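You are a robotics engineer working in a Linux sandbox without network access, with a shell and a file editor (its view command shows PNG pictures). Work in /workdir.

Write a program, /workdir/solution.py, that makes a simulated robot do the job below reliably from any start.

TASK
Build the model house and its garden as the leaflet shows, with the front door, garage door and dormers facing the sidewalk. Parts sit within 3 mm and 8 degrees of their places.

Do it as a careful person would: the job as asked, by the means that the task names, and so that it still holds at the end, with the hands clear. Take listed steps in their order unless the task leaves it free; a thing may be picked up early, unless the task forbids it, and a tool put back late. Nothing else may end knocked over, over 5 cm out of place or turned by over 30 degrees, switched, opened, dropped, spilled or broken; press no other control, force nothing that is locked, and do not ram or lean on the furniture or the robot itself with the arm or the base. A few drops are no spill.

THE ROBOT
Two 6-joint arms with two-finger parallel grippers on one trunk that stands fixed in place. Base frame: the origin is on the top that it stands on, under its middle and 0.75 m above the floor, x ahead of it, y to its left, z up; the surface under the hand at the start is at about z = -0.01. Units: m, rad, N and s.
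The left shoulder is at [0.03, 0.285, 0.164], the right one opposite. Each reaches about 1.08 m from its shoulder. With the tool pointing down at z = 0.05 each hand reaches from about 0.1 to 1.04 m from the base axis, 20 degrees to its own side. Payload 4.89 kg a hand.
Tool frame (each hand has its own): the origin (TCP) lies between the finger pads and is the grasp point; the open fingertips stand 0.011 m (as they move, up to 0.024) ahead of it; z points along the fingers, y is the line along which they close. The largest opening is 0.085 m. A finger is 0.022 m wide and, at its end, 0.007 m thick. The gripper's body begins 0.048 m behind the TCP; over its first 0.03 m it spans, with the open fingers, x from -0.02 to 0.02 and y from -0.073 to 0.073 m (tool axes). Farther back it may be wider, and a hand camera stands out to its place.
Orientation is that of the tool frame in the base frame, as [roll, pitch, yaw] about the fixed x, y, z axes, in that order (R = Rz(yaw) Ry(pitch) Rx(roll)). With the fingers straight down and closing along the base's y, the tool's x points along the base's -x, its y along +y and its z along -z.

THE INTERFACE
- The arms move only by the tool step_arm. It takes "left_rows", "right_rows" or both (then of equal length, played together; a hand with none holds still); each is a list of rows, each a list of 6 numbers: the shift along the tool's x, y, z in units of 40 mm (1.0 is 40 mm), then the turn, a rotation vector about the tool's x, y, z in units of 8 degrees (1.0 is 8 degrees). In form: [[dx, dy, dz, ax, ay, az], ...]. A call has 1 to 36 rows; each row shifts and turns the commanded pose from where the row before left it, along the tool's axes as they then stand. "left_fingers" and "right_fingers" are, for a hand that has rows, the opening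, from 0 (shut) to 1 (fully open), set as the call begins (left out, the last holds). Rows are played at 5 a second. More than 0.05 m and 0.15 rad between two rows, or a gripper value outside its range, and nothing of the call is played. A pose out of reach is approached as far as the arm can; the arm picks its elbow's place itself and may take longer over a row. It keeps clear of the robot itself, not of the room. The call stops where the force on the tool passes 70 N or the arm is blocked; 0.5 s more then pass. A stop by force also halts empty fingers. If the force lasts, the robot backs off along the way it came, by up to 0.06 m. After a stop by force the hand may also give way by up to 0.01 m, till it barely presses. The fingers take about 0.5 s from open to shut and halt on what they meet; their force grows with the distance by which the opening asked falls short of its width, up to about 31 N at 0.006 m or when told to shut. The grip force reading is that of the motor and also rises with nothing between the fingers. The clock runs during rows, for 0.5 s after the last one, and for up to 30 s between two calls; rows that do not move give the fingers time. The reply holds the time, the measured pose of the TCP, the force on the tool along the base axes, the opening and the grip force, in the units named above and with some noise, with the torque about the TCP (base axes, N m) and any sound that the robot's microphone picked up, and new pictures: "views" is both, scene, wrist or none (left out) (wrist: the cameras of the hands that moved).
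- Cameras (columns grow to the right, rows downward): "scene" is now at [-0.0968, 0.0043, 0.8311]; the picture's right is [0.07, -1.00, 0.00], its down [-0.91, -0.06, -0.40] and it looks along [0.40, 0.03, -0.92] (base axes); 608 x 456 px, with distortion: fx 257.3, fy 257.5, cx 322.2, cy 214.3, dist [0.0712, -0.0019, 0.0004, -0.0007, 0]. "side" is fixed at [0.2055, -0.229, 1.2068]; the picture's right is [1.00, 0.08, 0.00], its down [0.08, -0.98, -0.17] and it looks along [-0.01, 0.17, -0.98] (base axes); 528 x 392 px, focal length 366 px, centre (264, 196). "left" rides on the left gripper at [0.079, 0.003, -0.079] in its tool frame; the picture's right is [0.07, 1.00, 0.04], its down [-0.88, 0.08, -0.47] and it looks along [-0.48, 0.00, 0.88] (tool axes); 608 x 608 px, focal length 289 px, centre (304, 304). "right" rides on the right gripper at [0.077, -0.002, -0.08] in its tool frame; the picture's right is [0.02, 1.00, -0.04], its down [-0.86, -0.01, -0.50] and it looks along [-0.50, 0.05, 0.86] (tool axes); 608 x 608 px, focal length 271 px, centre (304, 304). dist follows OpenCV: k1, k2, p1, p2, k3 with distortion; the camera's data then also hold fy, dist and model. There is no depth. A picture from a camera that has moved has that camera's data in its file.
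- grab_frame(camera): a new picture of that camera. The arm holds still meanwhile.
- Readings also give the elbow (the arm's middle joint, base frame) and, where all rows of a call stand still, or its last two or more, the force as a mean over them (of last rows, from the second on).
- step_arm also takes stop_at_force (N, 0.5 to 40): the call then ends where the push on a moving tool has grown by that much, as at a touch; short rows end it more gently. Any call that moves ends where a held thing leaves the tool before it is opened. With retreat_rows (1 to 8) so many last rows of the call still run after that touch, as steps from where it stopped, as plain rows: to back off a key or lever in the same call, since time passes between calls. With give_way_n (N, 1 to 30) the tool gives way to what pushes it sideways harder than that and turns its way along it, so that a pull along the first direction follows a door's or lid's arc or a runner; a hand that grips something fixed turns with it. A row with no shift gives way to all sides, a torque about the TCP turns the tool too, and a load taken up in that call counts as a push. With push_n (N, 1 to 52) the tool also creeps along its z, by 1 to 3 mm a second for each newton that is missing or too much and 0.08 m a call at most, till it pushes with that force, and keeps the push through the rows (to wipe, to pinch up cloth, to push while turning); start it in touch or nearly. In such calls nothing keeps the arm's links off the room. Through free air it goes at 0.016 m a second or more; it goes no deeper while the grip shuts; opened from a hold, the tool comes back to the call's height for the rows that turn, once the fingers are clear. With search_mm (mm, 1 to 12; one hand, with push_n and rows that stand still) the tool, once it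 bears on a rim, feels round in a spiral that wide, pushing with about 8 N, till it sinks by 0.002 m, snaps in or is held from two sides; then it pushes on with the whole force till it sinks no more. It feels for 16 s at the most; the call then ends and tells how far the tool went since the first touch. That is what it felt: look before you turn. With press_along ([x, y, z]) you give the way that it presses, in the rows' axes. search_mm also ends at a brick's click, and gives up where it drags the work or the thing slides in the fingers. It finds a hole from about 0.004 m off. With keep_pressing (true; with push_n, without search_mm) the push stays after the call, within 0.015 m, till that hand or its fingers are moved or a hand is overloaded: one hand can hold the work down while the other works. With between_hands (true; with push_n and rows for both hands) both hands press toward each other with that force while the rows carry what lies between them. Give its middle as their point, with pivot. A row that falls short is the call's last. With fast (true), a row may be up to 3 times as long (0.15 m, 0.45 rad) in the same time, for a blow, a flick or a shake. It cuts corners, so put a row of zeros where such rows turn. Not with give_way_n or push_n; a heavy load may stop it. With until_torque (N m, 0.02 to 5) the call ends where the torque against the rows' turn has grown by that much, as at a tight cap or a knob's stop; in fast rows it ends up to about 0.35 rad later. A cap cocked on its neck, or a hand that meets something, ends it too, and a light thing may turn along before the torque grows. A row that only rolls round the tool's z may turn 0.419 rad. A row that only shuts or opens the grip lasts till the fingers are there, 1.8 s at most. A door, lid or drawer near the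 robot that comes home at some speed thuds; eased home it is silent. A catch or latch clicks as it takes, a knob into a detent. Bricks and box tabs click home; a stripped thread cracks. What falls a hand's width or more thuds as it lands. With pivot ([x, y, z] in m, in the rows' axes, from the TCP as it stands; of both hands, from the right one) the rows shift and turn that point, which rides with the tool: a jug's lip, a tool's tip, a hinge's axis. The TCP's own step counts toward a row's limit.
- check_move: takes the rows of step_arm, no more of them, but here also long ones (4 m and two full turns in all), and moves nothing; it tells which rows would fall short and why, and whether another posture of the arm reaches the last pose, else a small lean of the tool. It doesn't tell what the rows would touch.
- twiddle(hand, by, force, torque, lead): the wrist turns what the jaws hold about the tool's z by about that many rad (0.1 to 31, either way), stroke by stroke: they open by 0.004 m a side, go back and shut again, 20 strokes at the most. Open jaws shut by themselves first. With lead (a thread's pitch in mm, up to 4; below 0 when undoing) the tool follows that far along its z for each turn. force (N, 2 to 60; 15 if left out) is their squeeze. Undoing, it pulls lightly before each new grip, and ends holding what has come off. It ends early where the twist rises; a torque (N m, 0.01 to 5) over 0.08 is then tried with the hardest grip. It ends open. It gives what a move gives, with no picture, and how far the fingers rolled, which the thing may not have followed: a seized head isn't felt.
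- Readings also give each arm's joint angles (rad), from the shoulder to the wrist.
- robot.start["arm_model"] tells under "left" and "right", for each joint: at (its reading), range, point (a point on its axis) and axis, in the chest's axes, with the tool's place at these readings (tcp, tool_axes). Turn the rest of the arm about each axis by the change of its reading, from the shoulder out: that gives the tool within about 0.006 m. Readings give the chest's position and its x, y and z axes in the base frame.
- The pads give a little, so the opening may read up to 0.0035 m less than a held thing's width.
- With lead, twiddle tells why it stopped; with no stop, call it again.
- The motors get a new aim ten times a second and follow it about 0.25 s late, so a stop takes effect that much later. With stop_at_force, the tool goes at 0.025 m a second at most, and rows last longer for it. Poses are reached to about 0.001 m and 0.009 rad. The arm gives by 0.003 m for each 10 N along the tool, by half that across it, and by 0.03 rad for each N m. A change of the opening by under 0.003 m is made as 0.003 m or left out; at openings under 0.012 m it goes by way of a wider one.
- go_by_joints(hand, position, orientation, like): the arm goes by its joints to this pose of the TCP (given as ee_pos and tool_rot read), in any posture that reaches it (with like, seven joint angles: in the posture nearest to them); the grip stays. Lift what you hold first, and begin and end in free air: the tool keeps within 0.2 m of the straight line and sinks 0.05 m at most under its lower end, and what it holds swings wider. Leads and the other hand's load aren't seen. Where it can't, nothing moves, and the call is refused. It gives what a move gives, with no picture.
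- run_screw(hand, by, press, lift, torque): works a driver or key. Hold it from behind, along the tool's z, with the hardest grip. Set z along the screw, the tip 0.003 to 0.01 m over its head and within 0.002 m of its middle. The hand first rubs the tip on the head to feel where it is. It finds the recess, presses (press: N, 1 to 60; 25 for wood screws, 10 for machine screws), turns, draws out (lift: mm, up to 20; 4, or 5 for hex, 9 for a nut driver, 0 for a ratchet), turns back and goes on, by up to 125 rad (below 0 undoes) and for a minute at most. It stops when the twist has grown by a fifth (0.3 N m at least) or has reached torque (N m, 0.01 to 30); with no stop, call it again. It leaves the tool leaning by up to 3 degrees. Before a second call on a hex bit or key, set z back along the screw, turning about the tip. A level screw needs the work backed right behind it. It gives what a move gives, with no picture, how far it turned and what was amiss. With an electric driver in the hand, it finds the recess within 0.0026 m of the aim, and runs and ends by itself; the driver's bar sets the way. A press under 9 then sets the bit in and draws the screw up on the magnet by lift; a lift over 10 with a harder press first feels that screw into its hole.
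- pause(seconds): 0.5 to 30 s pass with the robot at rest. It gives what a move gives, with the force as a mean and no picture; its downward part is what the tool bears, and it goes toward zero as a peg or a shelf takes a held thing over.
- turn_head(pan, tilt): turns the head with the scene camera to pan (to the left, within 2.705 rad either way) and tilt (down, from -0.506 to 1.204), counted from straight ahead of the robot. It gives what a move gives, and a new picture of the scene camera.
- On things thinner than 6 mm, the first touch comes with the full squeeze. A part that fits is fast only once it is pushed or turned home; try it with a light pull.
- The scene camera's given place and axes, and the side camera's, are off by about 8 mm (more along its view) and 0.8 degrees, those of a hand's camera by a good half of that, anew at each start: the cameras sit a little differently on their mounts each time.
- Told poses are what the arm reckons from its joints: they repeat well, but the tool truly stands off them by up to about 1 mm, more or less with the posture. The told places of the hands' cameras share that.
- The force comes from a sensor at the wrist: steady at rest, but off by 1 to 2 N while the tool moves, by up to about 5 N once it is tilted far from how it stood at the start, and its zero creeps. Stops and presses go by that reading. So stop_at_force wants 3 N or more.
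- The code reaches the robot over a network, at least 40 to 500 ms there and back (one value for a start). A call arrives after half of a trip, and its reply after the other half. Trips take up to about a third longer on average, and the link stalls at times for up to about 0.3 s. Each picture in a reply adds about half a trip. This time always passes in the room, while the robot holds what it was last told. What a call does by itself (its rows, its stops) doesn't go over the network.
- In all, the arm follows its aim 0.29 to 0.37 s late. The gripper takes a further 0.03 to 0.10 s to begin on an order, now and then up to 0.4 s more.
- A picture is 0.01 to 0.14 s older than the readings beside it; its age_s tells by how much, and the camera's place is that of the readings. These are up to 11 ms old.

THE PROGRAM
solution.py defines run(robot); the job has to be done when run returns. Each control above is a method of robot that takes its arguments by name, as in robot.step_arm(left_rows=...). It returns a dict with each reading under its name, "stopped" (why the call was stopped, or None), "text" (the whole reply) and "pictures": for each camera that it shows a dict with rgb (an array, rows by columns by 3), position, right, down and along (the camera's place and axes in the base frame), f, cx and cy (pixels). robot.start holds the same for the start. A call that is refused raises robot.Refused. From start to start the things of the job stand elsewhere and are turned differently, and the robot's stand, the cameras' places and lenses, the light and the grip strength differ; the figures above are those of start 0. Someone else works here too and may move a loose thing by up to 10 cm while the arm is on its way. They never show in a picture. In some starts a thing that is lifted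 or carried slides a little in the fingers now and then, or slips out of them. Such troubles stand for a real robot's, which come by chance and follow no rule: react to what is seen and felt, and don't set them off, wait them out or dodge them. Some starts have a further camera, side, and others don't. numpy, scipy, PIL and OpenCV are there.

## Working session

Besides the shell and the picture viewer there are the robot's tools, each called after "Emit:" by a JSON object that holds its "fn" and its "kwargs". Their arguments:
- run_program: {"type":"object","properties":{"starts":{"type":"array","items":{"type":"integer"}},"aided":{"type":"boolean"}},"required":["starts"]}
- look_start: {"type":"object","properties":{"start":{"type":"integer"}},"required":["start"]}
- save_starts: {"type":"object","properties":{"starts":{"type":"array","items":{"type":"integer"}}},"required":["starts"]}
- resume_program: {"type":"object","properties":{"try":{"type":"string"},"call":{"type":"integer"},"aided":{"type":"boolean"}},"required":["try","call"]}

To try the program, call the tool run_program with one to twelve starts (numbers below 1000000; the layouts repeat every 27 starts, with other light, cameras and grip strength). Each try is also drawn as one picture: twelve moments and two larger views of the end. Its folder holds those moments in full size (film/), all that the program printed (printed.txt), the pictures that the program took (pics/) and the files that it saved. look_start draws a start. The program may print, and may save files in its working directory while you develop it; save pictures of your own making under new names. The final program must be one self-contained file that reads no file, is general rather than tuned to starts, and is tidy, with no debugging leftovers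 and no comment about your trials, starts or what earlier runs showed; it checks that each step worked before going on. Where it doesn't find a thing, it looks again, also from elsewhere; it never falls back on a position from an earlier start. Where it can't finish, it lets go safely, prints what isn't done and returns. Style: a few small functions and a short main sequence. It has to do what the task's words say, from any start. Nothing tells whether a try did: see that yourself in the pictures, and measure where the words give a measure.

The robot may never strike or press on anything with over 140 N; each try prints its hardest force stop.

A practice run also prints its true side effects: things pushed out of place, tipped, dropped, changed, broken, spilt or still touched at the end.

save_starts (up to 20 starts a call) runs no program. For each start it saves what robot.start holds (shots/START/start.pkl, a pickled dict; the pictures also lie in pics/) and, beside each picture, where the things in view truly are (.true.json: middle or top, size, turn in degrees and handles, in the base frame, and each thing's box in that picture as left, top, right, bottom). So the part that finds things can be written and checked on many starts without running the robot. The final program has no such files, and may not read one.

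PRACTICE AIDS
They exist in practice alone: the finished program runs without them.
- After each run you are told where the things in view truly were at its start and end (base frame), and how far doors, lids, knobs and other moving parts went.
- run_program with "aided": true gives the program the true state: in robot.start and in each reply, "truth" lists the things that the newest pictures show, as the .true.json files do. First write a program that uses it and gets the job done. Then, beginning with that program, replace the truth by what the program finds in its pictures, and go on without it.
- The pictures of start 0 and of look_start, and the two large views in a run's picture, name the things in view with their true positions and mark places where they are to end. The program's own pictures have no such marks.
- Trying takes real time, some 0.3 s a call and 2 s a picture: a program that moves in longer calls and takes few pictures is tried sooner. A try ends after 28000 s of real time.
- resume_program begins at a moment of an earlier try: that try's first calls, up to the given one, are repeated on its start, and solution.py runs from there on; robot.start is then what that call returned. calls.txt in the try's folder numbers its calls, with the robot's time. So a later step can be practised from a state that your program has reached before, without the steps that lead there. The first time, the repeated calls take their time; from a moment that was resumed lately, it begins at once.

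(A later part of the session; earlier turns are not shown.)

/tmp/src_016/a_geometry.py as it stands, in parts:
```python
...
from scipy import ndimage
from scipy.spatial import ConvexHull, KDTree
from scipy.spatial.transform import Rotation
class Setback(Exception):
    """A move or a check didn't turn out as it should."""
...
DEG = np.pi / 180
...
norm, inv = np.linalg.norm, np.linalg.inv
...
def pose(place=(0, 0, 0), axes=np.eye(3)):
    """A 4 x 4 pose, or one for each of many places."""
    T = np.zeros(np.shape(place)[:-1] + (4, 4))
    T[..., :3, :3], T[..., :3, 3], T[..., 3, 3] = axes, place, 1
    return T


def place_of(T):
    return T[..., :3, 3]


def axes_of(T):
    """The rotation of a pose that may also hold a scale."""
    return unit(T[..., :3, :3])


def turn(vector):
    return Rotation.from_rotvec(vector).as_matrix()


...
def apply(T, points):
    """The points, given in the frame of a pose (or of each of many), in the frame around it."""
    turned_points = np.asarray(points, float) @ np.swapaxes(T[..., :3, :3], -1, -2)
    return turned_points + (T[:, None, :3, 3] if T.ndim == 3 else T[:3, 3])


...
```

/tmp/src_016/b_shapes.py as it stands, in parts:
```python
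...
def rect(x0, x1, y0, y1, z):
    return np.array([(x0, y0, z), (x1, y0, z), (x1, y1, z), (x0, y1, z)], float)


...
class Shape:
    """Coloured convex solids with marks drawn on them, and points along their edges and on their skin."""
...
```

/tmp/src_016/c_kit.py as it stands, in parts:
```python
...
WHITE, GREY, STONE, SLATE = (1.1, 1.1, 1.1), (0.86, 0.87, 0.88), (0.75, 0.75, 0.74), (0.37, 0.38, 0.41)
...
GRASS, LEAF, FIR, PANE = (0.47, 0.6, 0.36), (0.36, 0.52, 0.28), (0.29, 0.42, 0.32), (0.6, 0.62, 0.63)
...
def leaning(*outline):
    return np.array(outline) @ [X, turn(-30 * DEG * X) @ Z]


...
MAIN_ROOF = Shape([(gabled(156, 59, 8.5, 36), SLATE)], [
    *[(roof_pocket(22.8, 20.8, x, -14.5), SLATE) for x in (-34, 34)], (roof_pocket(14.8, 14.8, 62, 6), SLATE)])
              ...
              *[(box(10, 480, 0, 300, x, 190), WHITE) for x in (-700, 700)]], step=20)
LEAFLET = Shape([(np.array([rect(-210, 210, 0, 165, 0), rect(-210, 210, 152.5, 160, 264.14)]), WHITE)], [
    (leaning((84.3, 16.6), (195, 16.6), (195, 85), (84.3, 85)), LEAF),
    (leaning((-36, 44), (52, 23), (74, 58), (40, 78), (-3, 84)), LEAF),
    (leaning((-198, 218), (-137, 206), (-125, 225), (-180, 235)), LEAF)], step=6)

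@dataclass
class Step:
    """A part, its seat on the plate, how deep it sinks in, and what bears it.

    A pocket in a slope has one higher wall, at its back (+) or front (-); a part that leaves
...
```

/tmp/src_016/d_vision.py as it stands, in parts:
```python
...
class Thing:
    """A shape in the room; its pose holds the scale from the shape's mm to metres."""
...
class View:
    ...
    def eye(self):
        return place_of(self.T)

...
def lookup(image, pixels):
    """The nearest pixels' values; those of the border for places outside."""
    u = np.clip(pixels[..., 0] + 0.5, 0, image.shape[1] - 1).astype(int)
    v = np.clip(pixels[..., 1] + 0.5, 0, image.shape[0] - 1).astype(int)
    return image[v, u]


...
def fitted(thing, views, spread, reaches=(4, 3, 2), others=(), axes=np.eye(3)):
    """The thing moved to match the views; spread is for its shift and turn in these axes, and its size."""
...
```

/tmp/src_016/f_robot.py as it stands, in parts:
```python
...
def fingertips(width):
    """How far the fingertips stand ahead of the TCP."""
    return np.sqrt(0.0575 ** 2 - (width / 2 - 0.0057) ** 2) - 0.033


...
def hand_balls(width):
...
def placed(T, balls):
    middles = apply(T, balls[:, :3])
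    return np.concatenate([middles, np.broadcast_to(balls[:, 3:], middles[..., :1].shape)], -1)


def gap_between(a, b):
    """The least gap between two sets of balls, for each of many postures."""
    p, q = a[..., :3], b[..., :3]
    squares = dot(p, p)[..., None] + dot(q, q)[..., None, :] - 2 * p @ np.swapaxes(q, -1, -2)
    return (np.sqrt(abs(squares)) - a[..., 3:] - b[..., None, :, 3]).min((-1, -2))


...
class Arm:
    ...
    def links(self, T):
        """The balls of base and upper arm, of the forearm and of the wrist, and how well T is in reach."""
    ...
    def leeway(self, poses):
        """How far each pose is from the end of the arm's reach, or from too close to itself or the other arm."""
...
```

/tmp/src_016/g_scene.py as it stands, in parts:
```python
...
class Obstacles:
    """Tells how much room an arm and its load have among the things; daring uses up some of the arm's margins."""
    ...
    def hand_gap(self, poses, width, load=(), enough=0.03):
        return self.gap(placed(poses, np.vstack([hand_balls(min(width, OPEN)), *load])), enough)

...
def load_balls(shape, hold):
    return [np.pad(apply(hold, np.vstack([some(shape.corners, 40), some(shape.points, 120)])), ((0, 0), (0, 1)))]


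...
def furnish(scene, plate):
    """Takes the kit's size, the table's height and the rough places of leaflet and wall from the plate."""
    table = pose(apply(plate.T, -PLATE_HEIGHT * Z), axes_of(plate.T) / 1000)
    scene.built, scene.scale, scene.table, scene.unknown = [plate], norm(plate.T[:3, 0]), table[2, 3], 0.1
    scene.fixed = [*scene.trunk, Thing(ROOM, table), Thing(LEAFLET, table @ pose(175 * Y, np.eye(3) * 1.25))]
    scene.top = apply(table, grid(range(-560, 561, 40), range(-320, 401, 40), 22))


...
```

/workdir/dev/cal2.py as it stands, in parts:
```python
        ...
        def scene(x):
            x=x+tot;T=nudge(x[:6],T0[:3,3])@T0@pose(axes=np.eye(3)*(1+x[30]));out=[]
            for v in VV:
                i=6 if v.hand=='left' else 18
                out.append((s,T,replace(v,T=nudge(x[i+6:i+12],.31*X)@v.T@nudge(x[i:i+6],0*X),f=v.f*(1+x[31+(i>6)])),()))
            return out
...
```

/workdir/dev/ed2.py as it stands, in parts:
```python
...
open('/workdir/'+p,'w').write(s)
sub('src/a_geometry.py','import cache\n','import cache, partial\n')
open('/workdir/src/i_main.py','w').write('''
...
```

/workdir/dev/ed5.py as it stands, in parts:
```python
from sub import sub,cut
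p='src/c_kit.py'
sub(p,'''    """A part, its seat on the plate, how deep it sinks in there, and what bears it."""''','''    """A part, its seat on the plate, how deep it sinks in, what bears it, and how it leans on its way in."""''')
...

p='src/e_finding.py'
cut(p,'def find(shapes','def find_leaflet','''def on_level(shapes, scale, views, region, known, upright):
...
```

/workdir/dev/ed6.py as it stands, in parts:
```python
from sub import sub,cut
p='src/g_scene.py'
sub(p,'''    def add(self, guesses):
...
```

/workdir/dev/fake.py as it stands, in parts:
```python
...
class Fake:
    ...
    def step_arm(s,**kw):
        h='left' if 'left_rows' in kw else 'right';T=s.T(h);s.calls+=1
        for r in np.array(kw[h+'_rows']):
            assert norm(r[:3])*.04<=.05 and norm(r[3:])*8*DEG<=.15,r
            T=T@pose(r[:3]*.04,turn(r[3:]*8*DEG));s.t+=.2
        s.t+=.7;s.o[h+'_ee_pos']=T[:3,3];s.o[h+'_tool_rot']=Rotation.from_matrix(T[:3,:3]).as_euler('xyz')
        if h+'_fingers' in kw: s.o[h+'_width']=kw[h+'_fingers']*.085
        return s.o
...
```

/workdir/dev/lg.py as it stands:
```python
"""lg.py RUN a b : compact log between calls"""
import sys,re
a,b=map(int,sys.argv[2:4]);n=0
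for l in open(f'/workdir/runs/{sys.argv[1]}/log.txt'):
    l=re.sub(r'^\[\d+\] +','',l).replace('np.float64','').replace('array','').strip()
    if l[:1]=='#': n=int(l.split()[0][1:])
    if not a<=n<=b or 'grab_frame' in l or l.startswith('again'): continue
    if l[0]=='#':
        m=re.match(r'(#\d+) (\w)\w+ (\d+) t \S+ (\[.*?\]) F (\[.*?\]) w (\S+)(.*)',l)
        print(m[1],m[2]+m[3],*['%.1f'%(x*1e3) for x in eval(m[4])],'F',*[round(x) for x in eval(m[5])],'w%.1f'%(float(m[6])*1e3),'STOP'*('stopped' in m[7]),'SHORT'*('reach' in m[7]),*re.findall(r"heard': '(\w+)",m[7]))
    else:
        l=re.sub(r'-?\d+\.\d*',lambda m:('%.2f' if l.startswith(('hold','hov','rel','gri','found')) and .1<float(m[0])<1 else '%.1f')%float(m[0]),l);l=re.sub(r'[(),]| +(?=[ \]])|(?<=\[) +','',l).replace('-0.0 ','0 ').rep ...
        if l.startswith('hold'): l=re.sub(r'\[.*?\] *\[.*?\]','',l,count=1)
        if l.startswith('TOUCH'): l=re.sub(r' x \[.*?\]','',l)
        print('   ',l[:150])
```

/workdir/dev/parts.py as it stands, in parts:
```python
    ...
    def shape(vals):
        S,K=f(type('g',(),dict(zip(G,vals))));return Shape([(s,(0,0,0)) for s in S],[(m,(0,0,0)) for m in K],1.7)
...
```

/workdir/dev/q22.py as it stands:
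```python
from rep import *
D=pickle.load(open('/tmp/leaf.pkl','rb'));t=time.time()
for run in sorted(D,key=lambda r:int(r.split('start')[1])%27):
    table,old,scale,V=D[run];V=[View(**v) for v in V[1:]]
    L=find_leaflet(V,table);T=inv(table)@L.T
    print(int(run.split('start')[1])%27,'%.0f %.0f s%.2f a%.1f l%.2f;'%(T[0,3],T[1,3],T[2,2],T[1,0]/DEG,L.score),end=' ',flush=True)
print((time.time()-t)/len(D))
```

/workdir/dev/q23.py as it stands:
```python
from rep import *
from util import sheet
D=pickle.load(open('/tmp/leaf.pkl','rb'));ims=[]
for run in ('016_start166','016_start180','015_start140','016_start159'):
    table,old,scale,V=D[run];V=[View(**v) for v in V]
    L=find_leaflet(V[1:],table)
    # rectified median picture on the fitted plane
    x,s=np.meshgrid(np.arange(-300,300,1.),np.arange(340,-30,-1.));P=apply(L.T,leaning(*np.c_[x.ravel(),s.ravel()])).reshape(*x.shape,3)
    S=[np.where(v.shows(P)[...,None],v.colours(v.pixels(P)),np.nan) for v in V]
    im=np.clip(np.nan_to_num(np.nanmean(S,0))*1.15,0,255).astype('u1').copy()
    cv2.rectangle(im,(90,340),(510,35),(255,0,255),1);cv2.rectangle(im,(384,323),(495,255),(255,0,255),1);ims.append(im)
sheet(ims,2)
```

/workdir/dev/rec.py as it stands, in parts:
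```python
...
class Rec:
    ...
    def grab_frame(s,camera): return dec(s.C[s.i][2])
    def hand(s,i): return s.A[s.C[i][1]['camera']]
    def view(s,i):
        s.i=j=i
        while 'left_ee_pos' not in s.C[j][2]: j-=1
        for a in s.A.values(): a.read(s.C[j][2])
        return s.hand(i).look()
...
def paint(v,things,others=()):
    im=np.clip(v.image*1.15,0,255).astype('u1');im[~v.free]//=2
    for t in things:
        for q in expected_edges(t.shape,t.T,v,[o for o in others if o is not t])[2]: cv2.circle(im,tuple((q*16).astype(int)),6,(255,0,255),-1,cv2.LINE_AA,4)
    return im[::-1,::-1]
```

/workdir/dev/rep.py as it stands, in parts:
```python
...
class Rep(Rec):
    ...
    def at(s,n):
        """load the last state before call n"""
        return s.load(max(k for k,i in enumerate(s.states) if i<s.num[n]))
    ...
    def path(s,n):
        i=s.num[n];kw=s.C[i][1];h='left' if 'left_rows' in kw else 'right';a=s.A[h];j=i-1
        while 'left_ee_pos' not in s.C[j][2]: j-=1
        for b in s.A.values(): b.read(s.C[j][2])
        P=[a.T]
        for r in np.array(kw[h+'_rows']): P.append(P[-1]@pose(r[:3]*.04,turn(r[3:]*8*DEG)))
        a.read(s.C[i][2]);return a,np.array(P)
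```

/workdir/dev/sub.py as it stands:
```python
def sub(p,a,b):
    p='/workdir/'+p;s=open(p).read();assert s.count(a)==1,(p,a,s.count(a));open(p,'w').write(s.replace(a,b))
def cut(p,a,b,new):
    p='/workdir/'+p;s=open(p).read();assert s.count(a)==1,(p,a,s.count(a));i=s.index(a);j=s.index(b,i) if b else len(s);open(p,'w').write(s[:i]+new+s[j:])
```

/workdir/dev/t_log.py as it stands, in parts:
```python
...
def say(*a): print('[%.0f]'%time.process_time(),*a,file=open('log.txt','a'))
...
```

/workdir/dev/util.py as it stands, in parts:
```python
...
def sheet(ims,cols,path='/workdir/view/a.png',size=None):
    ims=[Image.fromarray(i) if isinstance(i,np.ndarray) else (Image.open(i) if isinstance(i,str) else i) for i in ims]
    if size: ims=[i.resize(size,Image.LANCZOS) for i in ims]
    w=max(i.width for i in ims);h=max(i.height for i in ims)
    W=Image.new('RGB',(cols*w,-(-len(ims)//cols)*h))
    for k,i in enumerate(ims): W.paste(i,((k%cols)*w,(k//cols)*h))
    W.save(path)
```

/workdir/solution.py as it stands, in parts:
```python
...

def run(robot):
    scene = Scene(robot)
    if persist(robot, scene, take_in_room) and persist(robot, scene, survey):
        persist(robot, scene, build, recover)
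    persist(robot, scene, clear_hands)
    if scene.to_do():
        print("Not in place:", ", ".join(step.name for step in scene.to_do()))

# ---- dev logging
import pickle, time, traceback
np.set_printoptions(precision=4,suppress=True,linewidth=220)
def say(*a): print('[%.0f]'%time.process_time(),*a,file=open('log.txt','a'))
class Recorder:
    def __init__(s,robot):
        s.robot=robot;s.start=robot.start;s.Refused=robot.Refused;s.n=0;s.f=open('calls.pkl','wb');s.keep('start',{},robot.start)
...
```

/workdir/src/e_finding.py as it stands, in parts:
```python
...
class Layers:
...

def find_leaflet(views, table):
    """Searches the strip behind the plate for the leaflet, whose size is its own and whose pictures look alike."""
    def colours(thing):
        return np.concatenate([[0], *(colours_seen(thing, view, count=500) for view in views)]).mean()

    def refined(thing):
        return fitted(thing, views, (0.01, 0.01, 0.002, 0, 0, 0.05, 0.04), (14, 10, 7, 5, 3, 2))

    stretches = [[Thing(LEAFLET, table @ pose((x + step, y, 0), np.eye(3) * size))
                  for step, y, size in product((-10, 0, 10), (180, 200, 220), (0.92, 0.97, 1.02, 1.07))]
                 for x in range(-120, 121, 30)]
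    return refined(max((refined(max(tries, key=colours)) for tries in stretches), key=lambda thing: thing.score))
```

View /workdir/view/a.png

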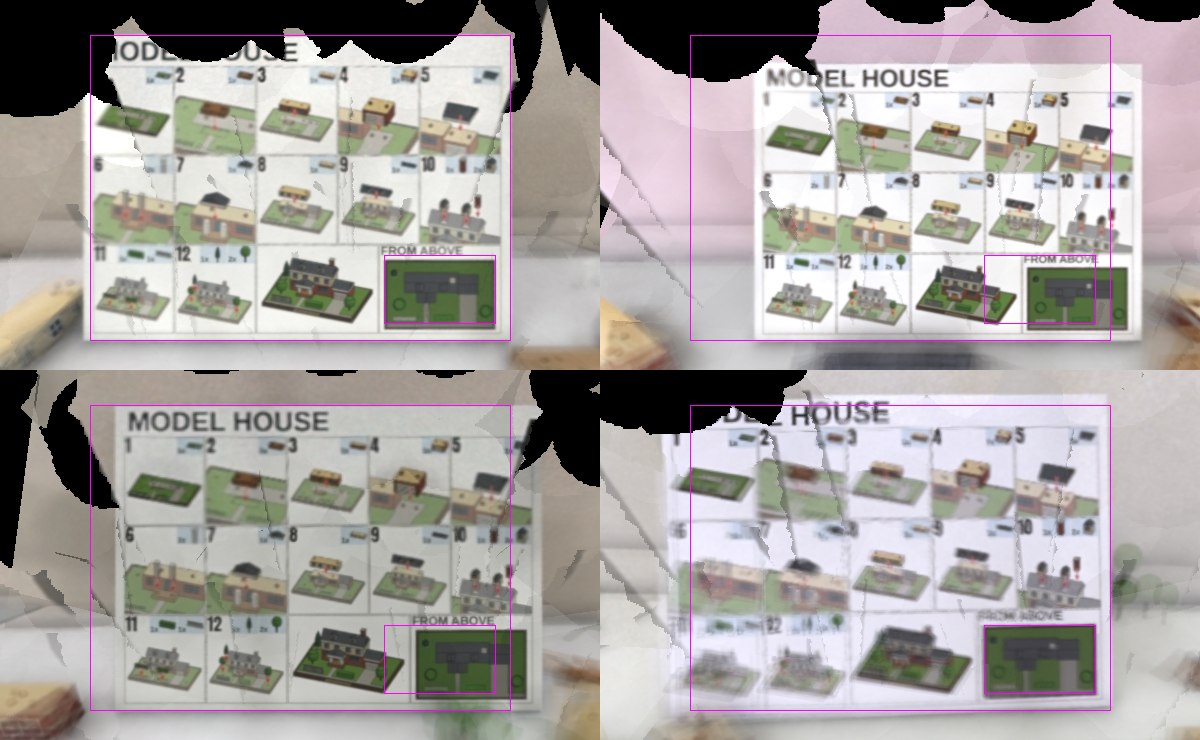

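```bash
cd /workdir/dev; cat > e1.py <<'EOF'
from sub import *
cut('src/e_finding.py','def find_leaflet',None,'''def find_leaflet(views, table):
    """Searches the strip behind the plate for the leaflet's dark pictures; its size is its own."""
    front = LEAFLET.outward[:, 1] < -0.5
    points, dark = LEAFLET.skin[front], LEAFLET.colours[front, 0] < 1

    def standing(x, y, angle, percent):
        return table @ pose((x, y, 0), turn(angle * DEG * Z) * percent / 100)

    def mismatch(numbers):
        pixels = [view.pixels(apply(standing(*numbers), points)) for view in views]
        shown = np.array([lookup(view.free, at) for view, at in zip(views, pixels)])
        shade = np.array([lookup(view.image, at) @ view.gain for view, at in zip(views, pixels)])
        return -np.corrcoef(np.log(shade[shown] + 30), ~(dark & shown)[shown])[0, 1] if (dark & shown).any() else 0

    first = min(product(range(-120, 121, 15), (170, 190, 210, 230), (-3, 3), (93, 103)), key=mismatch)
    best = minimize(mismatch, first, method="Nelder-Mead",
                    options=dict(initial_simplex=first + np.eye(5, 4) * (10, 10, 3, 5), xatol=0.1))
    return Thing(LEAFLET, standing(*best.x), -best.fun)
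''')
sub('src/a_geometry.py','from scipy.spatial import C','from scipy.optimize import minimize\nfrom scipy.spatial import C')
EOF
python3 e1.py; python3 q22.py; python3 q23.py 2>/dev/null
```

```text
0 33 210 s0.93 a-1.6 l0.76; 2 -10 195 s0.96 a-1.7 l0.76; 2 -13 193 s0.98 a-1.6 l0.68; 3 6 201 s1.01 a1.4 l0.75; 4 -22 188 s1.07 a-0.8 l0.75; 4 -22 189 s1.08 a-0.6 l0.76; 4 -23 188 s1.08 a-0.9 l0.71; 4 -22 188 s1.08 a-0.6 l0.76; 5 -22 195 s1.05 a-1.9 l0.74; 6 60 215 s0.97 a4.2 l0.76; 7 -9 190 s1.09 a3.8 l0.76; 8 36 203 s0.95 a2.0 l0.73; 9 -0 200 s1.02 a1.7 l0.73; 9 0 200 s1.02 a2.0 l0.71; 10 9 200 s1.07 a-0.3 l0.73; 11 -12 215 s0.94 a2.0 l0.76; 12 59 200 s0.94 a4.0 l0.76; 12 59 200 s0.95 a4.6 l0.73; 13 -18 188 s1.09 a1.0 l0.69; 14 -0 195 s1.08 a-0.1 l0.77; 15 -39 208 s0.97 a2.3 l0.78; 17 30 185 s1.05 a1.0 l0.73; 18 0 201 s0.98 a-0.8 l0.72; 18 1 206 s0.98 a-2.4 l0.70; 19 10 192 s1.03 a-3.0 l0.78; 20 -0 198 s1.06 a0.1 l0.75; 21 38 188 s1.07 a0.6 l0.72; 22 14 194 s1.00 a-2.6 l0.73; 23 9 198 s1.06 a0.2 l0.76; 24 -75 158 s0.98 a5.6 l0.77; 25 -4 200 s1.03 a0.6 l0.73; 1.3428421481963126
```

View /workdir/view/a.png

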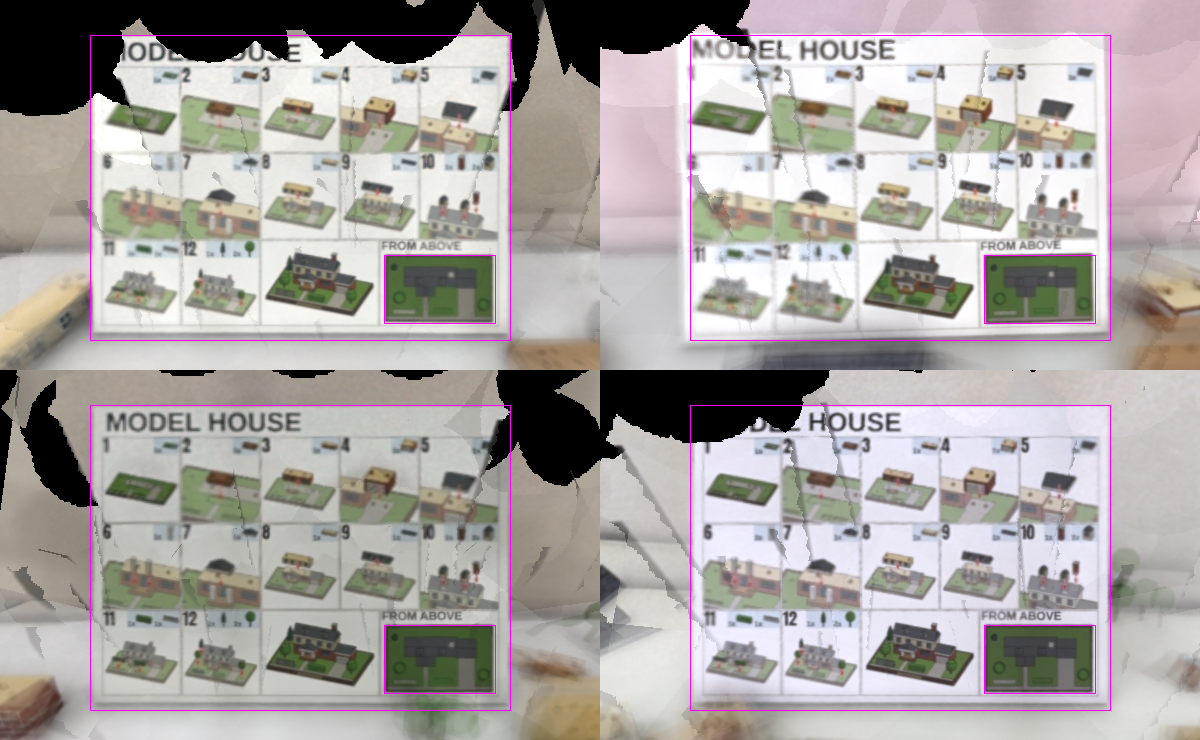

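```bash
cd /workdir/dev; cat > e1.py <<'EOF'
from sub import *
sub('src/e_finding.py','    return Thing(LEAFLET, standing(*best.x), -best.fun)\n','''    say("leaflet", best.x, best.fun)
    if best.fun > -0.55:
        raise Setback("the leaflet wasn't found")
    return fitted(Thing(LEAFLET, standing(*best.x)), views, (0.005, 0.005, 0, 0, 0, 0.03, 0.02), (6, 5, 4, 3, 2))
''')
sub('src/e_finding.py','(170, 190, 210, 230)','range(150, 231, 20)')
cut('src/c_kit.py','    (leaning((84.3','\n\n\n@dataclass','''    (leaning((85, 12), (196, 12), (196, 81), (85, 81)), LEAF),
    (leaning((-37, 40), (53, 19), (75, 54), (41, 74), (-3, 80)), LEAF),
    (leaning((-199, 215), (-139, 203), (-127, 223), (-182, 232)), LEAF)], step=6)''')
EOF
python3 e1.py; python3 q22.py; python3 q23.py 2>/dev/null
```

```text
0 33 214 s0.93 a-0.5 l0.55; 2 -9 200 s0.95 a-0.8 l0.48; 2 -11 202 s0.95 a-1.6 l0.52; 3 6 210 s1.01 a1.3 l0.58; 4 -21 196 s1.07 a-0.1 l0.49; 4 -23 198 s1.08 a-0.7 l0.52; 4 -23 198 s1.08 a-0.8 l0.57; 4 -23 198 s1.08 a-0.5 l0.48; 5 -22 202 s1.05 a-1.6 l0.50; 6 61 224 s0.97 a4.3 l0.54; 7 -10 201 s1.09 a2.9 l0.53; 8 37 212 s0.95 a2.1 l0.56; 9 0 208 s1.03 a2.2 l0.54; 9 1 209 s1.03 a2.0 l0.51; 10 10 208 s1.07 a0.0 l0.48; 11 -12 224 s0.94 a1.6 l0.53; 12 59 209 s0.95 a4.0 l0.56; 12 59 208 s0.95 a3.9 l0.56; 13 -16 200 s1.07 a0.3 l0.49; 14 -0 205 s1.09 a-0.1 l0.53; 15 -39 216 s0.97 a2.4 l0.51; 17 29 195 s1.06 a0.5 l0.53; 18 -0 208 s0.99 a-0.3 l0.55; 18 -1 209 s0.99 a-0.5 l0.52; 19 11 199 s1.03 a-2.5 l0.55; 20 -0 207 s1.06 a-0.0 l0.50; 21 39 197 s1.08 a0.5 l0.52; 22 15 204 s0.99 a-2.9 l0.51; 23 9 208 s1.07 a-0.1 l0.50; 24 -77 166 s0.98 a5.4 l0.55; 25 -3 209 s1.03 a0.4 l0.50; 1.5635331830670756
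```

View /workdir/view/a.png

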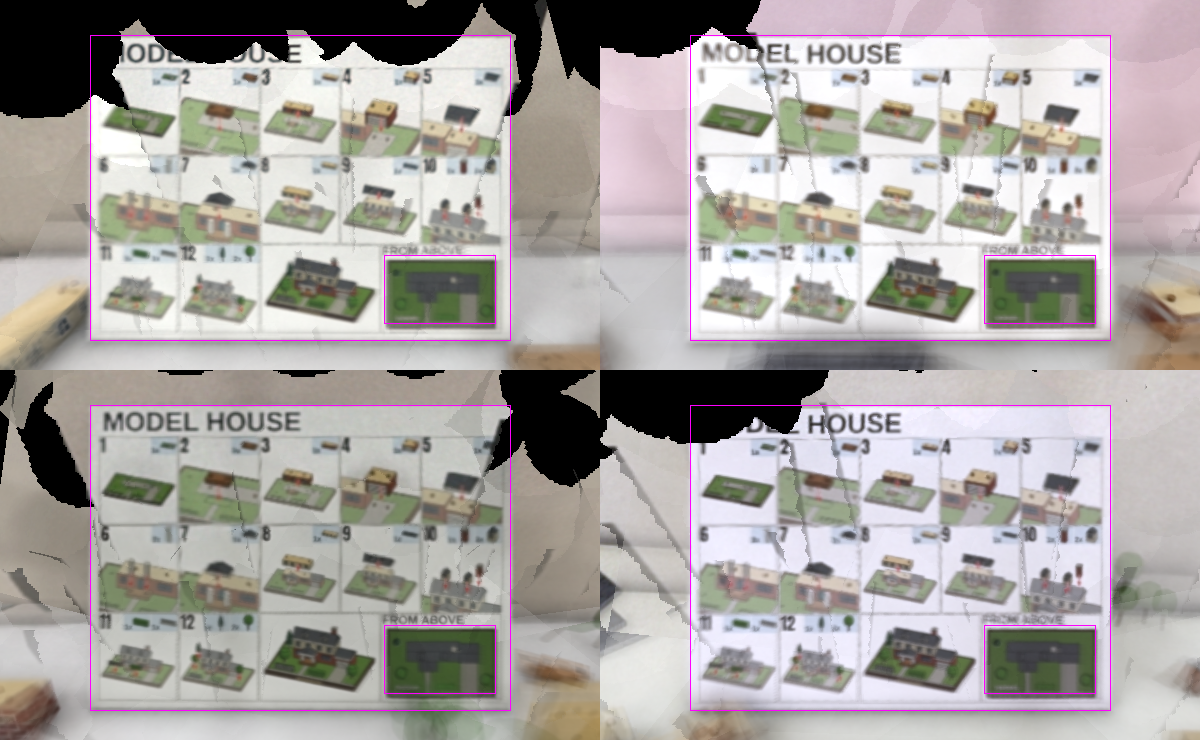

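```bash
cd /workdir/dev; cat > e1.py <<'EOF'
from sub import *
cut('src/c_kit.py','LEAFLET = Shape','\n\n\n@dataclass','''LEAFLET = Shape([(np.array([rect(-208, 208, 3, 165, 5.2), rect(-208, 208, 153, 160, 265)]), WHITE)], [
    (leaning((84.3, 17.6), (195, 17.6), (195, 85), (84.3, 85)), LEAF),
    (leaning((-36, 44), (52, 23), (74, 58), (40, 78), (-3, 84)), LEAF),
    (leaning((-195, 218), (-139, 205), (-124, 228), (-174, 238)), LEAF)], step=6)''')
sub('src/g_scene.py','table @ pose(175 * Y, np.eye(3) * 1.25)','table @ pose(150 * Y, np.diag((1.5, 1.25, 1.2)))')
EOF
python3 e1.py; python3 q22.py; python3 lg.py 016_start157 282 299 | cut -c1-130;  python3 pics.py 016_start157 283 285 288 290 293 296 298 301
```

```text
0 33 208 s0.93 a-0.5 l0.77; 2 -10 196 s0.95 a-1.6 l0.65; 2 -11 196 s0.95 a-1.6 l0.70; 3 7 204 s1.01 a1.2 l0.72; 4 -21 190 s1.07 a-0.9 l0.67; 4 -22 191 s1.08 a-0.8 l0.70; 4 -22 191 s1.08 a-0.8 l0.69; 4 -22 190 s1.08 a-0.7 l0.72; 5 -22 197 s1.05 a-2.1 l0.64; 6 61 218 s0.97 a4.2 l0.70; 7 -10 193 s1.09 a2.8 l0.69; 8 37 205 s0.95 a1.9 l0.71; 9 0 202 s1.03 a2.1 l0.71; 9 0 202 s1.03 a2.1 l0.70; 10 9 202 s1.07 a-0.9 l0.74; 11 -12 217 s0.94 a1.6 l0.75; 12 59 202 s0.94 a3.8 l0.77; 12 59 201 s0.94 a3.7 l0.75; 13 -16 192 s1.07 a0.9 l0.56; 14 0 197 s1.08 a-0.1 l0.74; 15 -38 209 s0.97 a2.3 l0.75; 17 30 188 s1.05 a0.5 l0.73; 18 -0 202 s0.99 a-0.4 l0.74; 18 -0 202 s0.99 a-0.4 l0.74; 19 11 192 s1.03 a-2.6 l0.55; 20 0 199 s1.05 a0.0 l0.75; 21 38 190 s1.07 a0.4 l0.70; 22 15 197 s0.99 a-2.8 l0.69; 23 9 201 s1.06 a-0.1 l0.73; 24 -75 160 s0.98 a5.4 l0.72; 25 -3 202 s1.03 a0.5 l0.68; 1.82397327884551
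#282 r11 94.5 265.6 17.1 F 0 -1 0 w67.7  
#283 r5 94.5 265.6 17.3 F 1 -1 3 w55.3  
    gripped 0.77 [-0.3 0.1 0.0] 55.3 55.1
#285 r12 94.8 266.0 131.9 F 0 -1 0 w55.3  
#286 r36 307.6 27.0 142.2 F 0 0 -1 w55.3  
#287 r15 332.8 -48.0 122.2 F 0 2 0 w55.3  
    hold SLID 0.65 0.87 
#289 r15 333.1 -50.4 113.8 F 0 0 2 w55.3  
    hold SLID 0.55 0.87 
    TOUCH main roof 0 left 12.6 drop [0.0] off [1.2 0.5 11.7] seat [-0.1 0 -0.3] aside [0 0 0.0] right
#291 r14 332.0 -49.3 113.7 F 1 0 0 w55.3 STOP 
    hold SLID 0.56 0.88 
    TOUCH main roof 1 left 12.7 drop [0.0] off [0.5 -0.4 11.9] seat [-0.1 -0.1 -0.4] aside [0 0 0.0] right
#293 r14 332.2 -48.5 113.9 F 0 -1 0 w55.3 STOP 
    hold SLID 0.57 0.87 
    TOUCH main roof 2 left 12.8 drop [0.0] off [0.5 -0.1 12.0] seat [-0.1 -0.1 -0.1] aside [-0.3 -0.3 0.0] right
#295 r13 332.3 -48.4 113.9 F 0 0 0 w55.3 STOP 
    hold SLID 0.60 0.87 
    TOUCH main roof 3 left 12.7 drop [0.0] off [1.2 -0.1 11.9] seat [-0.2 -0.1 -0.4] aside [0.6 0 0.0] right
#297 r13 332.7 -46.5 116.1 F 0 0 2 w50.8 STOP 
    SETBACK a part slipped out of the fingers
#298 r9 312.3 -67.9 164.8 F 0 0 0 w85.1  
```

View /workdir/view/a.png

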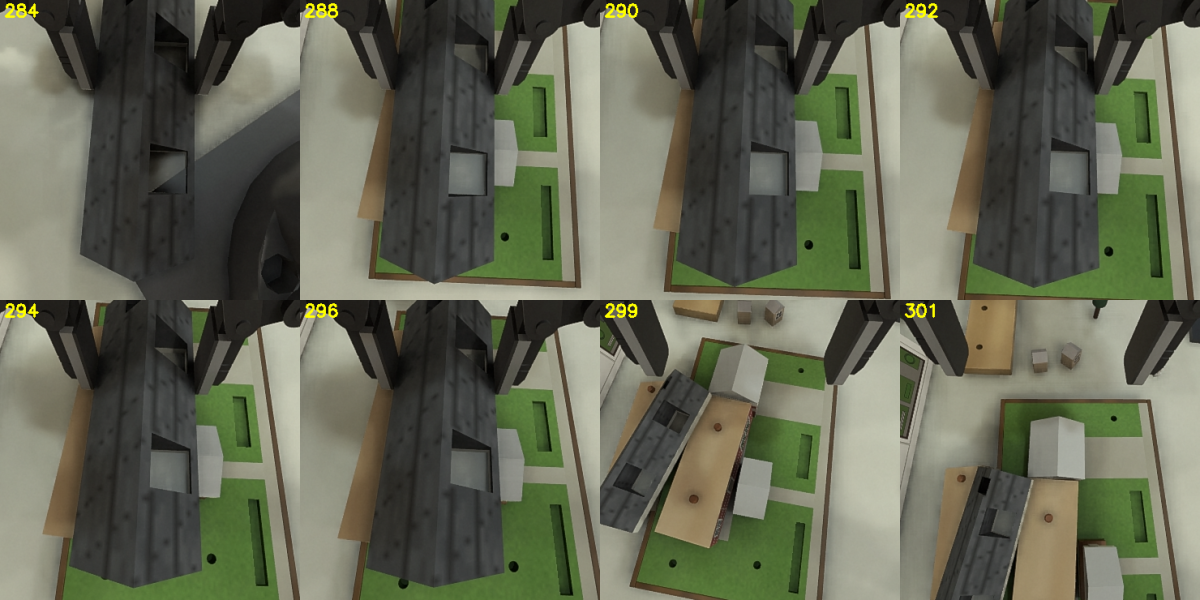

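```bash
cd /workdir/dev; python3 lg.py 016_start157 266 283 | cut -c1-130; cat > q24.py <<'EOF'
from rep import *
from util import sheet
r=Rep('016_start157',330);r.at(280);sc=r.scene
H=KDTree(np.vstack([apply(t.T,t.shape.points) for t in sc.built]))
for n in range(274,290):
    c=r.C[r.num[n]]
    if c[0]=='step_arm':
        a,P=r.path(n);out=[]
        for B in (*a.links(P)[:3],placed(P,hand_balls(a.width))):
            g=H.query(B[...,:3])[0]-B[...,3];k=np.unravel_index(g.argmin(),g.shape);out.append('%.0f@%d/%d'%(g.min()*1e3,*k))
        print(n,a.name,out,'lee %.0f'%(a.leeway(P).min()*1e3),c[2]['time'],len(P)-1,c[2][a.name+'_joint angles'])
        if n in(285,286,287): print((place_of(P)[::3]*1e3).round().astype(int).tolist())
EOF
python3 q24.py
```

```text
#266 l14 328.0 -24.5 120.8 F 0 -1 -1 w50.4  
    hold SAME 0.83 0.83 
#268 l19 329.6 -24.5 96.2 F 0 -1 0 w50.4  
    hold SAME 0.81 0.81 
    TOUCH upper floor 0 left 11.6 drop [0.0] off [0 0.4 10.8] seat [0.1 0 -0.4] aside [0 0 0.0] left
#270 l9 328.9 -24.3 93.5 F 0 -1 0 w50.4  
#271 l14 329.3 -24.6 85.9 F 0 -1 1 w50.4 STOP 
    hold SAME 0.82 0.82 
    TOUCH upper floor 1 left 0.4 drop [0.0] off [0.1 0.1 0.4] seat [-0.2 -0.1 -0.4] aside [0 0 0.0] left
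#273 l5 329.4 -24.6 85.9 F 0 -1 1 w56.9  
#274 l5 329.4 -24.4 115.9 F 0 -1 0 w56.9  
    released UPPER_FLOOR True 0.84 [-0.2 0 0.37] [0.1 0 -0.1]
    ===== main roof
#276 l36 -116.0 847.1 355.9 F 0 -1 0 w56.9  
#277 l8 -308.0 727.4 355.3 F 0 0 0 w56.9  
#278 r36 635.0 -568.6 344.0 F 0 0 0 w67.7  
#279 r36 94.7 265.7 37.1 F 0 -1 0 w67.7  
#280 r2 94.7 265.7 37.3 F 0 -1 0 w67.7  
    hover 0.82 [0.11 0.11 0.0]
#282 r11 94.5 265.6 17.1 F 0 -1 0 w67.7  
#283 r5 94.5 265.6 17.3 F 1 -1 3 w55.3  
274 left ['296@0/0', '223@0/12', '108@0/12', '3@2/10'] lee 76 703.6 5 [0.766, 0.19, 0.0, 1.986, 2.175, 1.573, -0.675]
276 left ['190@14/8', '251@0/12', '138@0/12', '18@0/60'] lee 76 715.2 36 [-2.257, -0.119, 0.0, 1.662, 1.545, 1.569, -0.344]
277 left ['296@0/0', '587@0/0', '839@6/0', '829@6/156'] lee 40 718.5 8 [-2.73, -0.073, 0.0, 1.618, 1.543, 1.569, -0.286]
278 right ['126@33/8', '508@36/2', '593@36/12', '512@36/1'] lee 42 727.6 36 [-0.457, 0.138, 0.0, 1.471, 1.744, 1.627, -1.63]
279 right ['131@0/8', '180@36/12', '168@36/0', '145@36/43'] lee 7 735.5 36 [1.36, 0.595, 0.0, 1.731, 2.566, 1.672, -2.733]
280 right ['204@0/0', '180@0/12', '168@0/0', '145@0/43'] lee 7 736.6 2 [1.36, 0.595, 0.0, 1.731, 2.566, 1.672, -2.733]
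282 right ['204@0/0', '166@11/12', '153@11/0', '139@11/43'] lee 6 739.8 11 [1.363, 0.63, 0.0, 1.74, 2.609, 1.682, -2.731]
283 right ['204@0/0', '166@0/12', '153@0/0', '144@0/43'] lee 6 741.9 5 [1.365, 0.63, 0.0, 1.738, 2.608, 1.684, -2.731]
285 right ['204@0/0', '166@0/12', '153@0/0', '144@0/43'] lee 6 745.4 12 [1.363, 0.461, 0.0, 1.653, 2.353, 1.682, -2.731]
[[94, 266, 17], [94, 266, 40], [94, 266, 75], [94, 266, 109], [94, 266, 132]]
286 right ['204@0/0', '238@25/12', '158@33/12', '34@33/61'] lee 6 754.4 36 [0.716, 0.059, 0.0, 2.124, 2.332, 1.403, 0.925]
[[95, 266, 132], [95, 266, 142], [113, 254, 142], [140, 234, 142], [165, 214, 142], [189, 192, 142], [211, 170, 142], [231, 147, 142], [249, 124, 142], [266, 100, 142], [281, 75, 142], [295, 51, 142], [307, 26, 142]]
287 right ['204@0/0', '258@0/12', '135@13/12', '23@13/60'] lee 100 758.1 15 [0.504, -0.028, 0.0, 2.269, 2.342, 1.321, 1.953]
[[308, 27, 142], [318, 2, 142], [326, -23, 142], [333, -46, 143], [333, -48, 128], [333, -48, 123]]
289 right ['204@0/0', '256@13/12', '126@13/12', '14@13/0'] lee 105 762.0 15 [0.51, -0.012, 0.0, 2.274, 2.356, 1.339, 1.965]
```

```bash
cd /workdir/dev; ls ../runs/016_start157/film | head -20; cat > q25.py <<'EOF'
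from rep import *
from util import sheet
r=Rep('016_start157',330);r.at(280);sc=r.scene
sheet([cv2.resize(paint(r.view(r.num[n]),sc.built if n in(275,288,299) else [],sc.built),(400,400),interpolation=cv2.INTER_AREA) for n in (275,281,284,288,299,303)],3)
for n in range(274,292):
    c=r.C[r.num[n]]
    if 'heard' in c[2]: print(n,c[2]['heard'])
EOF
python3 q25.py
```

```text
00_0s.png
01_94s.png
02_171s.png
03_394s.png
04_780s.png
05_1143s.png
06_1606s.png
07_1989s.png
08_2774s.png
09_3828s.png
10_4244s.png
11_4754s.png
```

View /workdir/view/a.png

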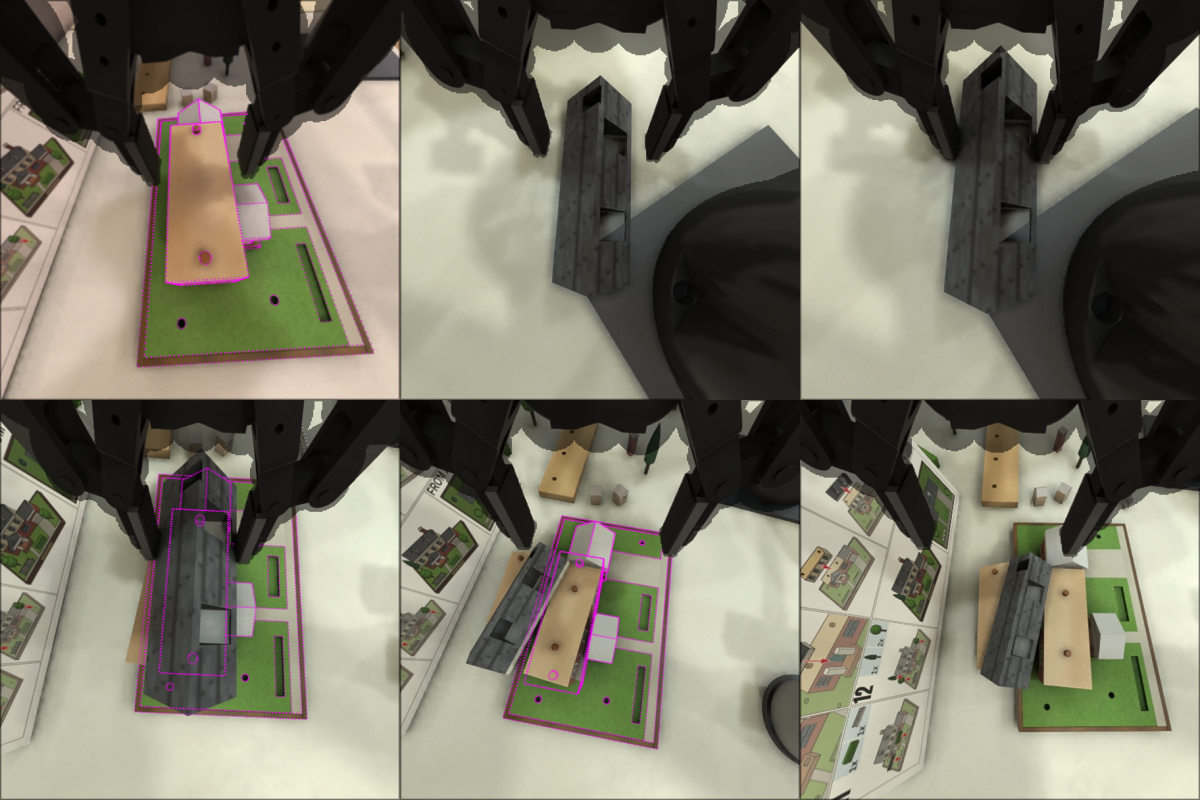

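```bash
cd /workdir/dev; cat > mkreplay.py <<'EOF'
"""mkreplay.py RUN a b: solution.py that repeats calls a..b and prints what moved (resume at a-1, aided)"""
from rep import *
run,a,b=sys.argv[1],int(sys.argv[2]),int(sys.argv[3]);r=Rep(run,b+60)
C=[(n,r.C[r.num[n]][1]) for n in range(a,b+1) if r.C[r.num[n]][0]=='step_arm']
open('../solution.py','w').write('C='+repr(C)+'''
def run(robot):
    last={}
    def show(n):
        o=robot.grab_frame(camera='scene');t=o['truth'];t=t['things'] if isinstance(t,dict) else t
        out=[]
        for x in t:
            k=x['name'];v=(x.get('centre'),x.get('yaw'))
            if ('floor' in k or 'roof' in k) and last.get(k)!=v: last[k]=v;out.append((k,*v))
        print(n,out)
    show(0)
    for n,kw in C:
        robot.step_arm(**kw);show(n)
''')
EOF
python3 mkreplay.py 016_start157 276 287; sed -n 273,277p ../runs/016_start157/calls.txt
```

```text
273 701.6 s step_arm
274 703.6 s step_arm
275 703.6 s grab_frame
276 715.2 s step_arm
277 718.5 s step_arm
```

Emit:
{"fn": "resume_program", "kwargs": {"try": "016_start157", "call": 275, "aided": true}}

```text
start 157: the program ran to its end; ended at 752 s after 21 calls; force stops 0; side effects: main roof is still touched; upper floor does not stay where it was left; picture: runs/017_start157/film.png
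truly, at the start (base frame, m): brick ground floor middle [0.395, 0.17, 0.015], turned 167.0 degrees; upper floor middle [0.257, 0.21, 0.011], turned -102.0 degrees; main roof middle [0.11, 0.286, 0.01], turned -126.0 degrees; dormer middle [0.332, -0.266, 0.009], turned -121.0 degrees; dormer middle [0.373, -0.253, 0.009], turned -75.0 degrees; chimney middle [0.343, -0.39, 0.011], turned -42.0 degrees; brick garage middle [0.243, 0.36, 0.012], turned -56.0 degrees; garage roof middle [0.458, 0.37, 0.006], turned -80.0 degrees; porch deck middle [0.178, -0.429, 0.0], turned -169.0 degrees; porch roof middle [0.091, -0.198, 0.003], turned 53.0 degrees; porch column middle [0.183, -0.182, 0.012], turned -146.0 degrees; porch column middle [0.375, -0.295, 0.012], turned 0.0 degrees; round model tree middle [0.559, -0.402, 0.024], turned -19.0 degrees; round model tree middle [0.283, -0.56, 0.024], turned 87.0 degrees; model cypress middle [0.301, -0.348, 0.034], turned 123.0 degrees; model hedge middle [0.594, -0.317, 0.003], turned -30.0 degrees
truly, at the end (base frame, m): brick ground floor middle [0.336, -0.025, 0.036], turned -87.0 degrees; upper floor middle [0.344, -0.027, 0.076], turned -88.0 degrees; main roof middle [0.33, -0.021, 0.116], turned -82.0 degrees; dormer middle [0.332, -0.266, 0.009], turned -121.0 degrees; dormer middle [0.373, -0.253, 0.009], turned -75.0 degrees; chimney middle [0.343, -0.39, 0.011], turned -42.0 degrees; brick garage middle [0.338, -0.125, 0.03], turned -84.0 degrees; garage roof middle [0.338, -0.125, 0.055], turned -85.0 degrees; porch deck middle [0.288, -0.016, 0.013], turned 97.0 degrees; porch roof middle [0.287, -0.016, 0.053], turned 97.0 degrees; porch column middle [0.286, 0.002, 0.029], turned -83.0 degrees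; porch column middle [0.29, -0.034, 0.029], turned 7.0 degrees; round model tree middle [0.559, -0.402, 0.024], turned -19.0 degrees; round model tree middle [0.283, -0.56, 0.024], turned 87.0 degrees; model cypress middle [0.301, -0.348, 0.034], turned 123.0 degrees; model hedge middle [0.594, -0.317, 0.003], turned -30.0 degrees
0 [('brick ground floor', [0.329, -0.024, 0.032], -83.0), ('upper floor', [0.329, -0.025, 0.066], -83.0), ('main roof', [0.11, 0.286, 0.01], -126.0), ('garage roof', [0.337, -0.124, 0.054], -82.0), ('porch roof', [0.287, -0.016, 0.053], 97.0)]
276 []
277 []
278 []
279 []
280 []
282 []
283 []
285 [('main roof', [0.11, 0.287, 0.102], -128.0)]
286 [('main roof', [0.291, 0.038, 0.108], -34.0)]
287 [('brick ground floor', [0.336, -0.025, 0.036], -87.0), ('upper floor', [0.344, -0.027, 0.076], -88.0), ('main roof', [0.33, -0.021, 0.116], -82.0), ('garage roof', [0.338, -0.125, 0.055], -85.0)]
```

```bash
cd /workdir/dev; cat > q24.py <<'EOF'
from rep import *
r=Rep('016_start157',330);r.at(280);sc=r.scene
part=[t for t in sc.loose if t.shape is MAIN_ROOF][0]
a,P=r.path(285);hold=inv(P[0])@part.T;print('tips',apply(inv(hold),fingertips(.055)*Z),'z',axes_of(hold)[2],a.other.shoulder)
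O=np.vstack(a.other.links(a.other.T)[:2]);L=placed(P,np.pad(apply(hold,MAIN_ROOF.edges),((0,0),(0,1))))
print((gap_between(L,O)*1e3).round())
print((Obstacles(sc,part).hand_gap(P,.055,load_balls(MAIN_ROOF,hold))*1e3).round(),(Obstacles(sc,part).hand_gap(P,.055)*1e3).round())
for n in (283,285,286,287,289): c=r.C[r.num[n]][2];print(n,c['right_force'],c['right_wrist_torque'],c['right_grip_force'],{k:v for k,v in c.items() if 'mean' in k})
EOF
python3 q24.py; cat > q26.py <<'EOF'
"""grips used on long parts"""
from rep import *
import re
for f in sorted(glob.glob('../runs/01[456]_*/log.txt')):
    run=f.split('/')[2];r=Rep(run,520);out=[];step=None;want=False
    for l in open(f):
        w=l.split()[1:]
        if w and w[0][0]=='#': n=int(w[0][1:])
        if n not in r.num: break
        if w[:1]==['=====']: step=' '.join(w[1:])
        if w[:1]==['gripped'] and step in('main roof',):
            r.at(n);v=r.view(r.num[n]);a=r.hand(r.num[n]);part=min(r.scene.loose,key=lambda t:norm((t.middle-place_of(a.T))[:2]));hold=inv(a.T)@part.T;t=apply(inv(hold),fingertips(a.width)*Z)
            out.append('x%.0f z%.1f t%.0f N%.0f'%(t[0],t[2],np.arcsin(axes_of(hold)[2,0])/DEG,r.C[r.num[n-1]][2][a.name+'_grip_force']));want=True
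        if w[:1]==['hold'] and want: want=False;out.append(w[1]+'%.0f'%float(re.findall(r'-?\d+\.\d*',l)[6]))
    print(run[-3:],*out,end='; ',flush=True)
EOF
python3 q26.py
```

```text
tips [21.97   0.333  4.906] z [-0.262  0.005 -0.965] [0.06  0.42  0.164]
[32. 31. 30. 29. 29. 30. 29. 29. 29. 30. 29. 29. 29.]
[-0.  2.  5. 14. 14. 14. 14. 14. 13. 14. 13. 14. 16.] [  2.   4.  13.  25.  36.  48.  59.  71.  82.  94. 105. 114. 117.]
283 [0.7, -0.7, 3.1] [0.12, 0.03, 0.09] 18.9 {'left_mean force': [0.45, -0.35, 0.42], 'right_mean force': [0.35, -1.05, 1.96]}
285 [0.2, -1.3, -0.5] [0.1, 0.05, 0.02] 18.6 {}
286 [0.3, -0.2, -0.8] [0.03, 0.04, 0.05] 18.8 {}
287 [-0.2, 2.5, -0.2] [0.18, 0.1, 0.1] 18.7 {'left_mean force': [0.52, -0.37, 0.41], 'right_mean force': [-0.39, 3.11, -0.15]}
289 [-0.1, 0.3, 2.0] [0.01, -0.01, 0.06] 18.6 {'left_mean force': [0.53, -0.35, 0.4], 'right_mean force': [0.13, -0.12, 1.5]}
110 x-0 z2.1 t0 N18 (np.float64(0.71),-0; 112 x-64 z4.8 t15 N18 SLID0; 117; 118 x0 z2.3 t0 N19 (np.float64(0.9),0; 119 x1 z2.8 t0 N18 (np.float64(0.89),-0; 120; 121 x0 z1.9 t-0 N18 (np.float64(0.92),0; 122 x0 z2.3 t-0 N4 (np.float64(0.93),0; 135 x0 z2.8 t0 N16 SAME0; 139; 140 x-1 z2.6 t-0 N21 SAME-0; 144; 147; 150; 152 x1 z2.8 t-0 N18 SAME-0; 153; 154 x-1 z2.7 t-0 N19 SAME0; 155 x-1 z2.5 t-0 N20 SAME0; 156 x1 z3.2 t-0 N18 SAME-0; 157 x22 z5.3 t-15 N19 SLID1; 158 x-0 z2.9 t-0 N18 SAME-0; 159; 160 x-0 z2.4 t0 N18 SAME0; 166 x-64 z5.4 t15 N19 SAME-0; 174 x-0 z3.0 t-0 N16 SAME-0; 180 x50 z5.0 t-0 N16 SAME-0 x6 z5.3 t15 N16 SAME-0; 
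```

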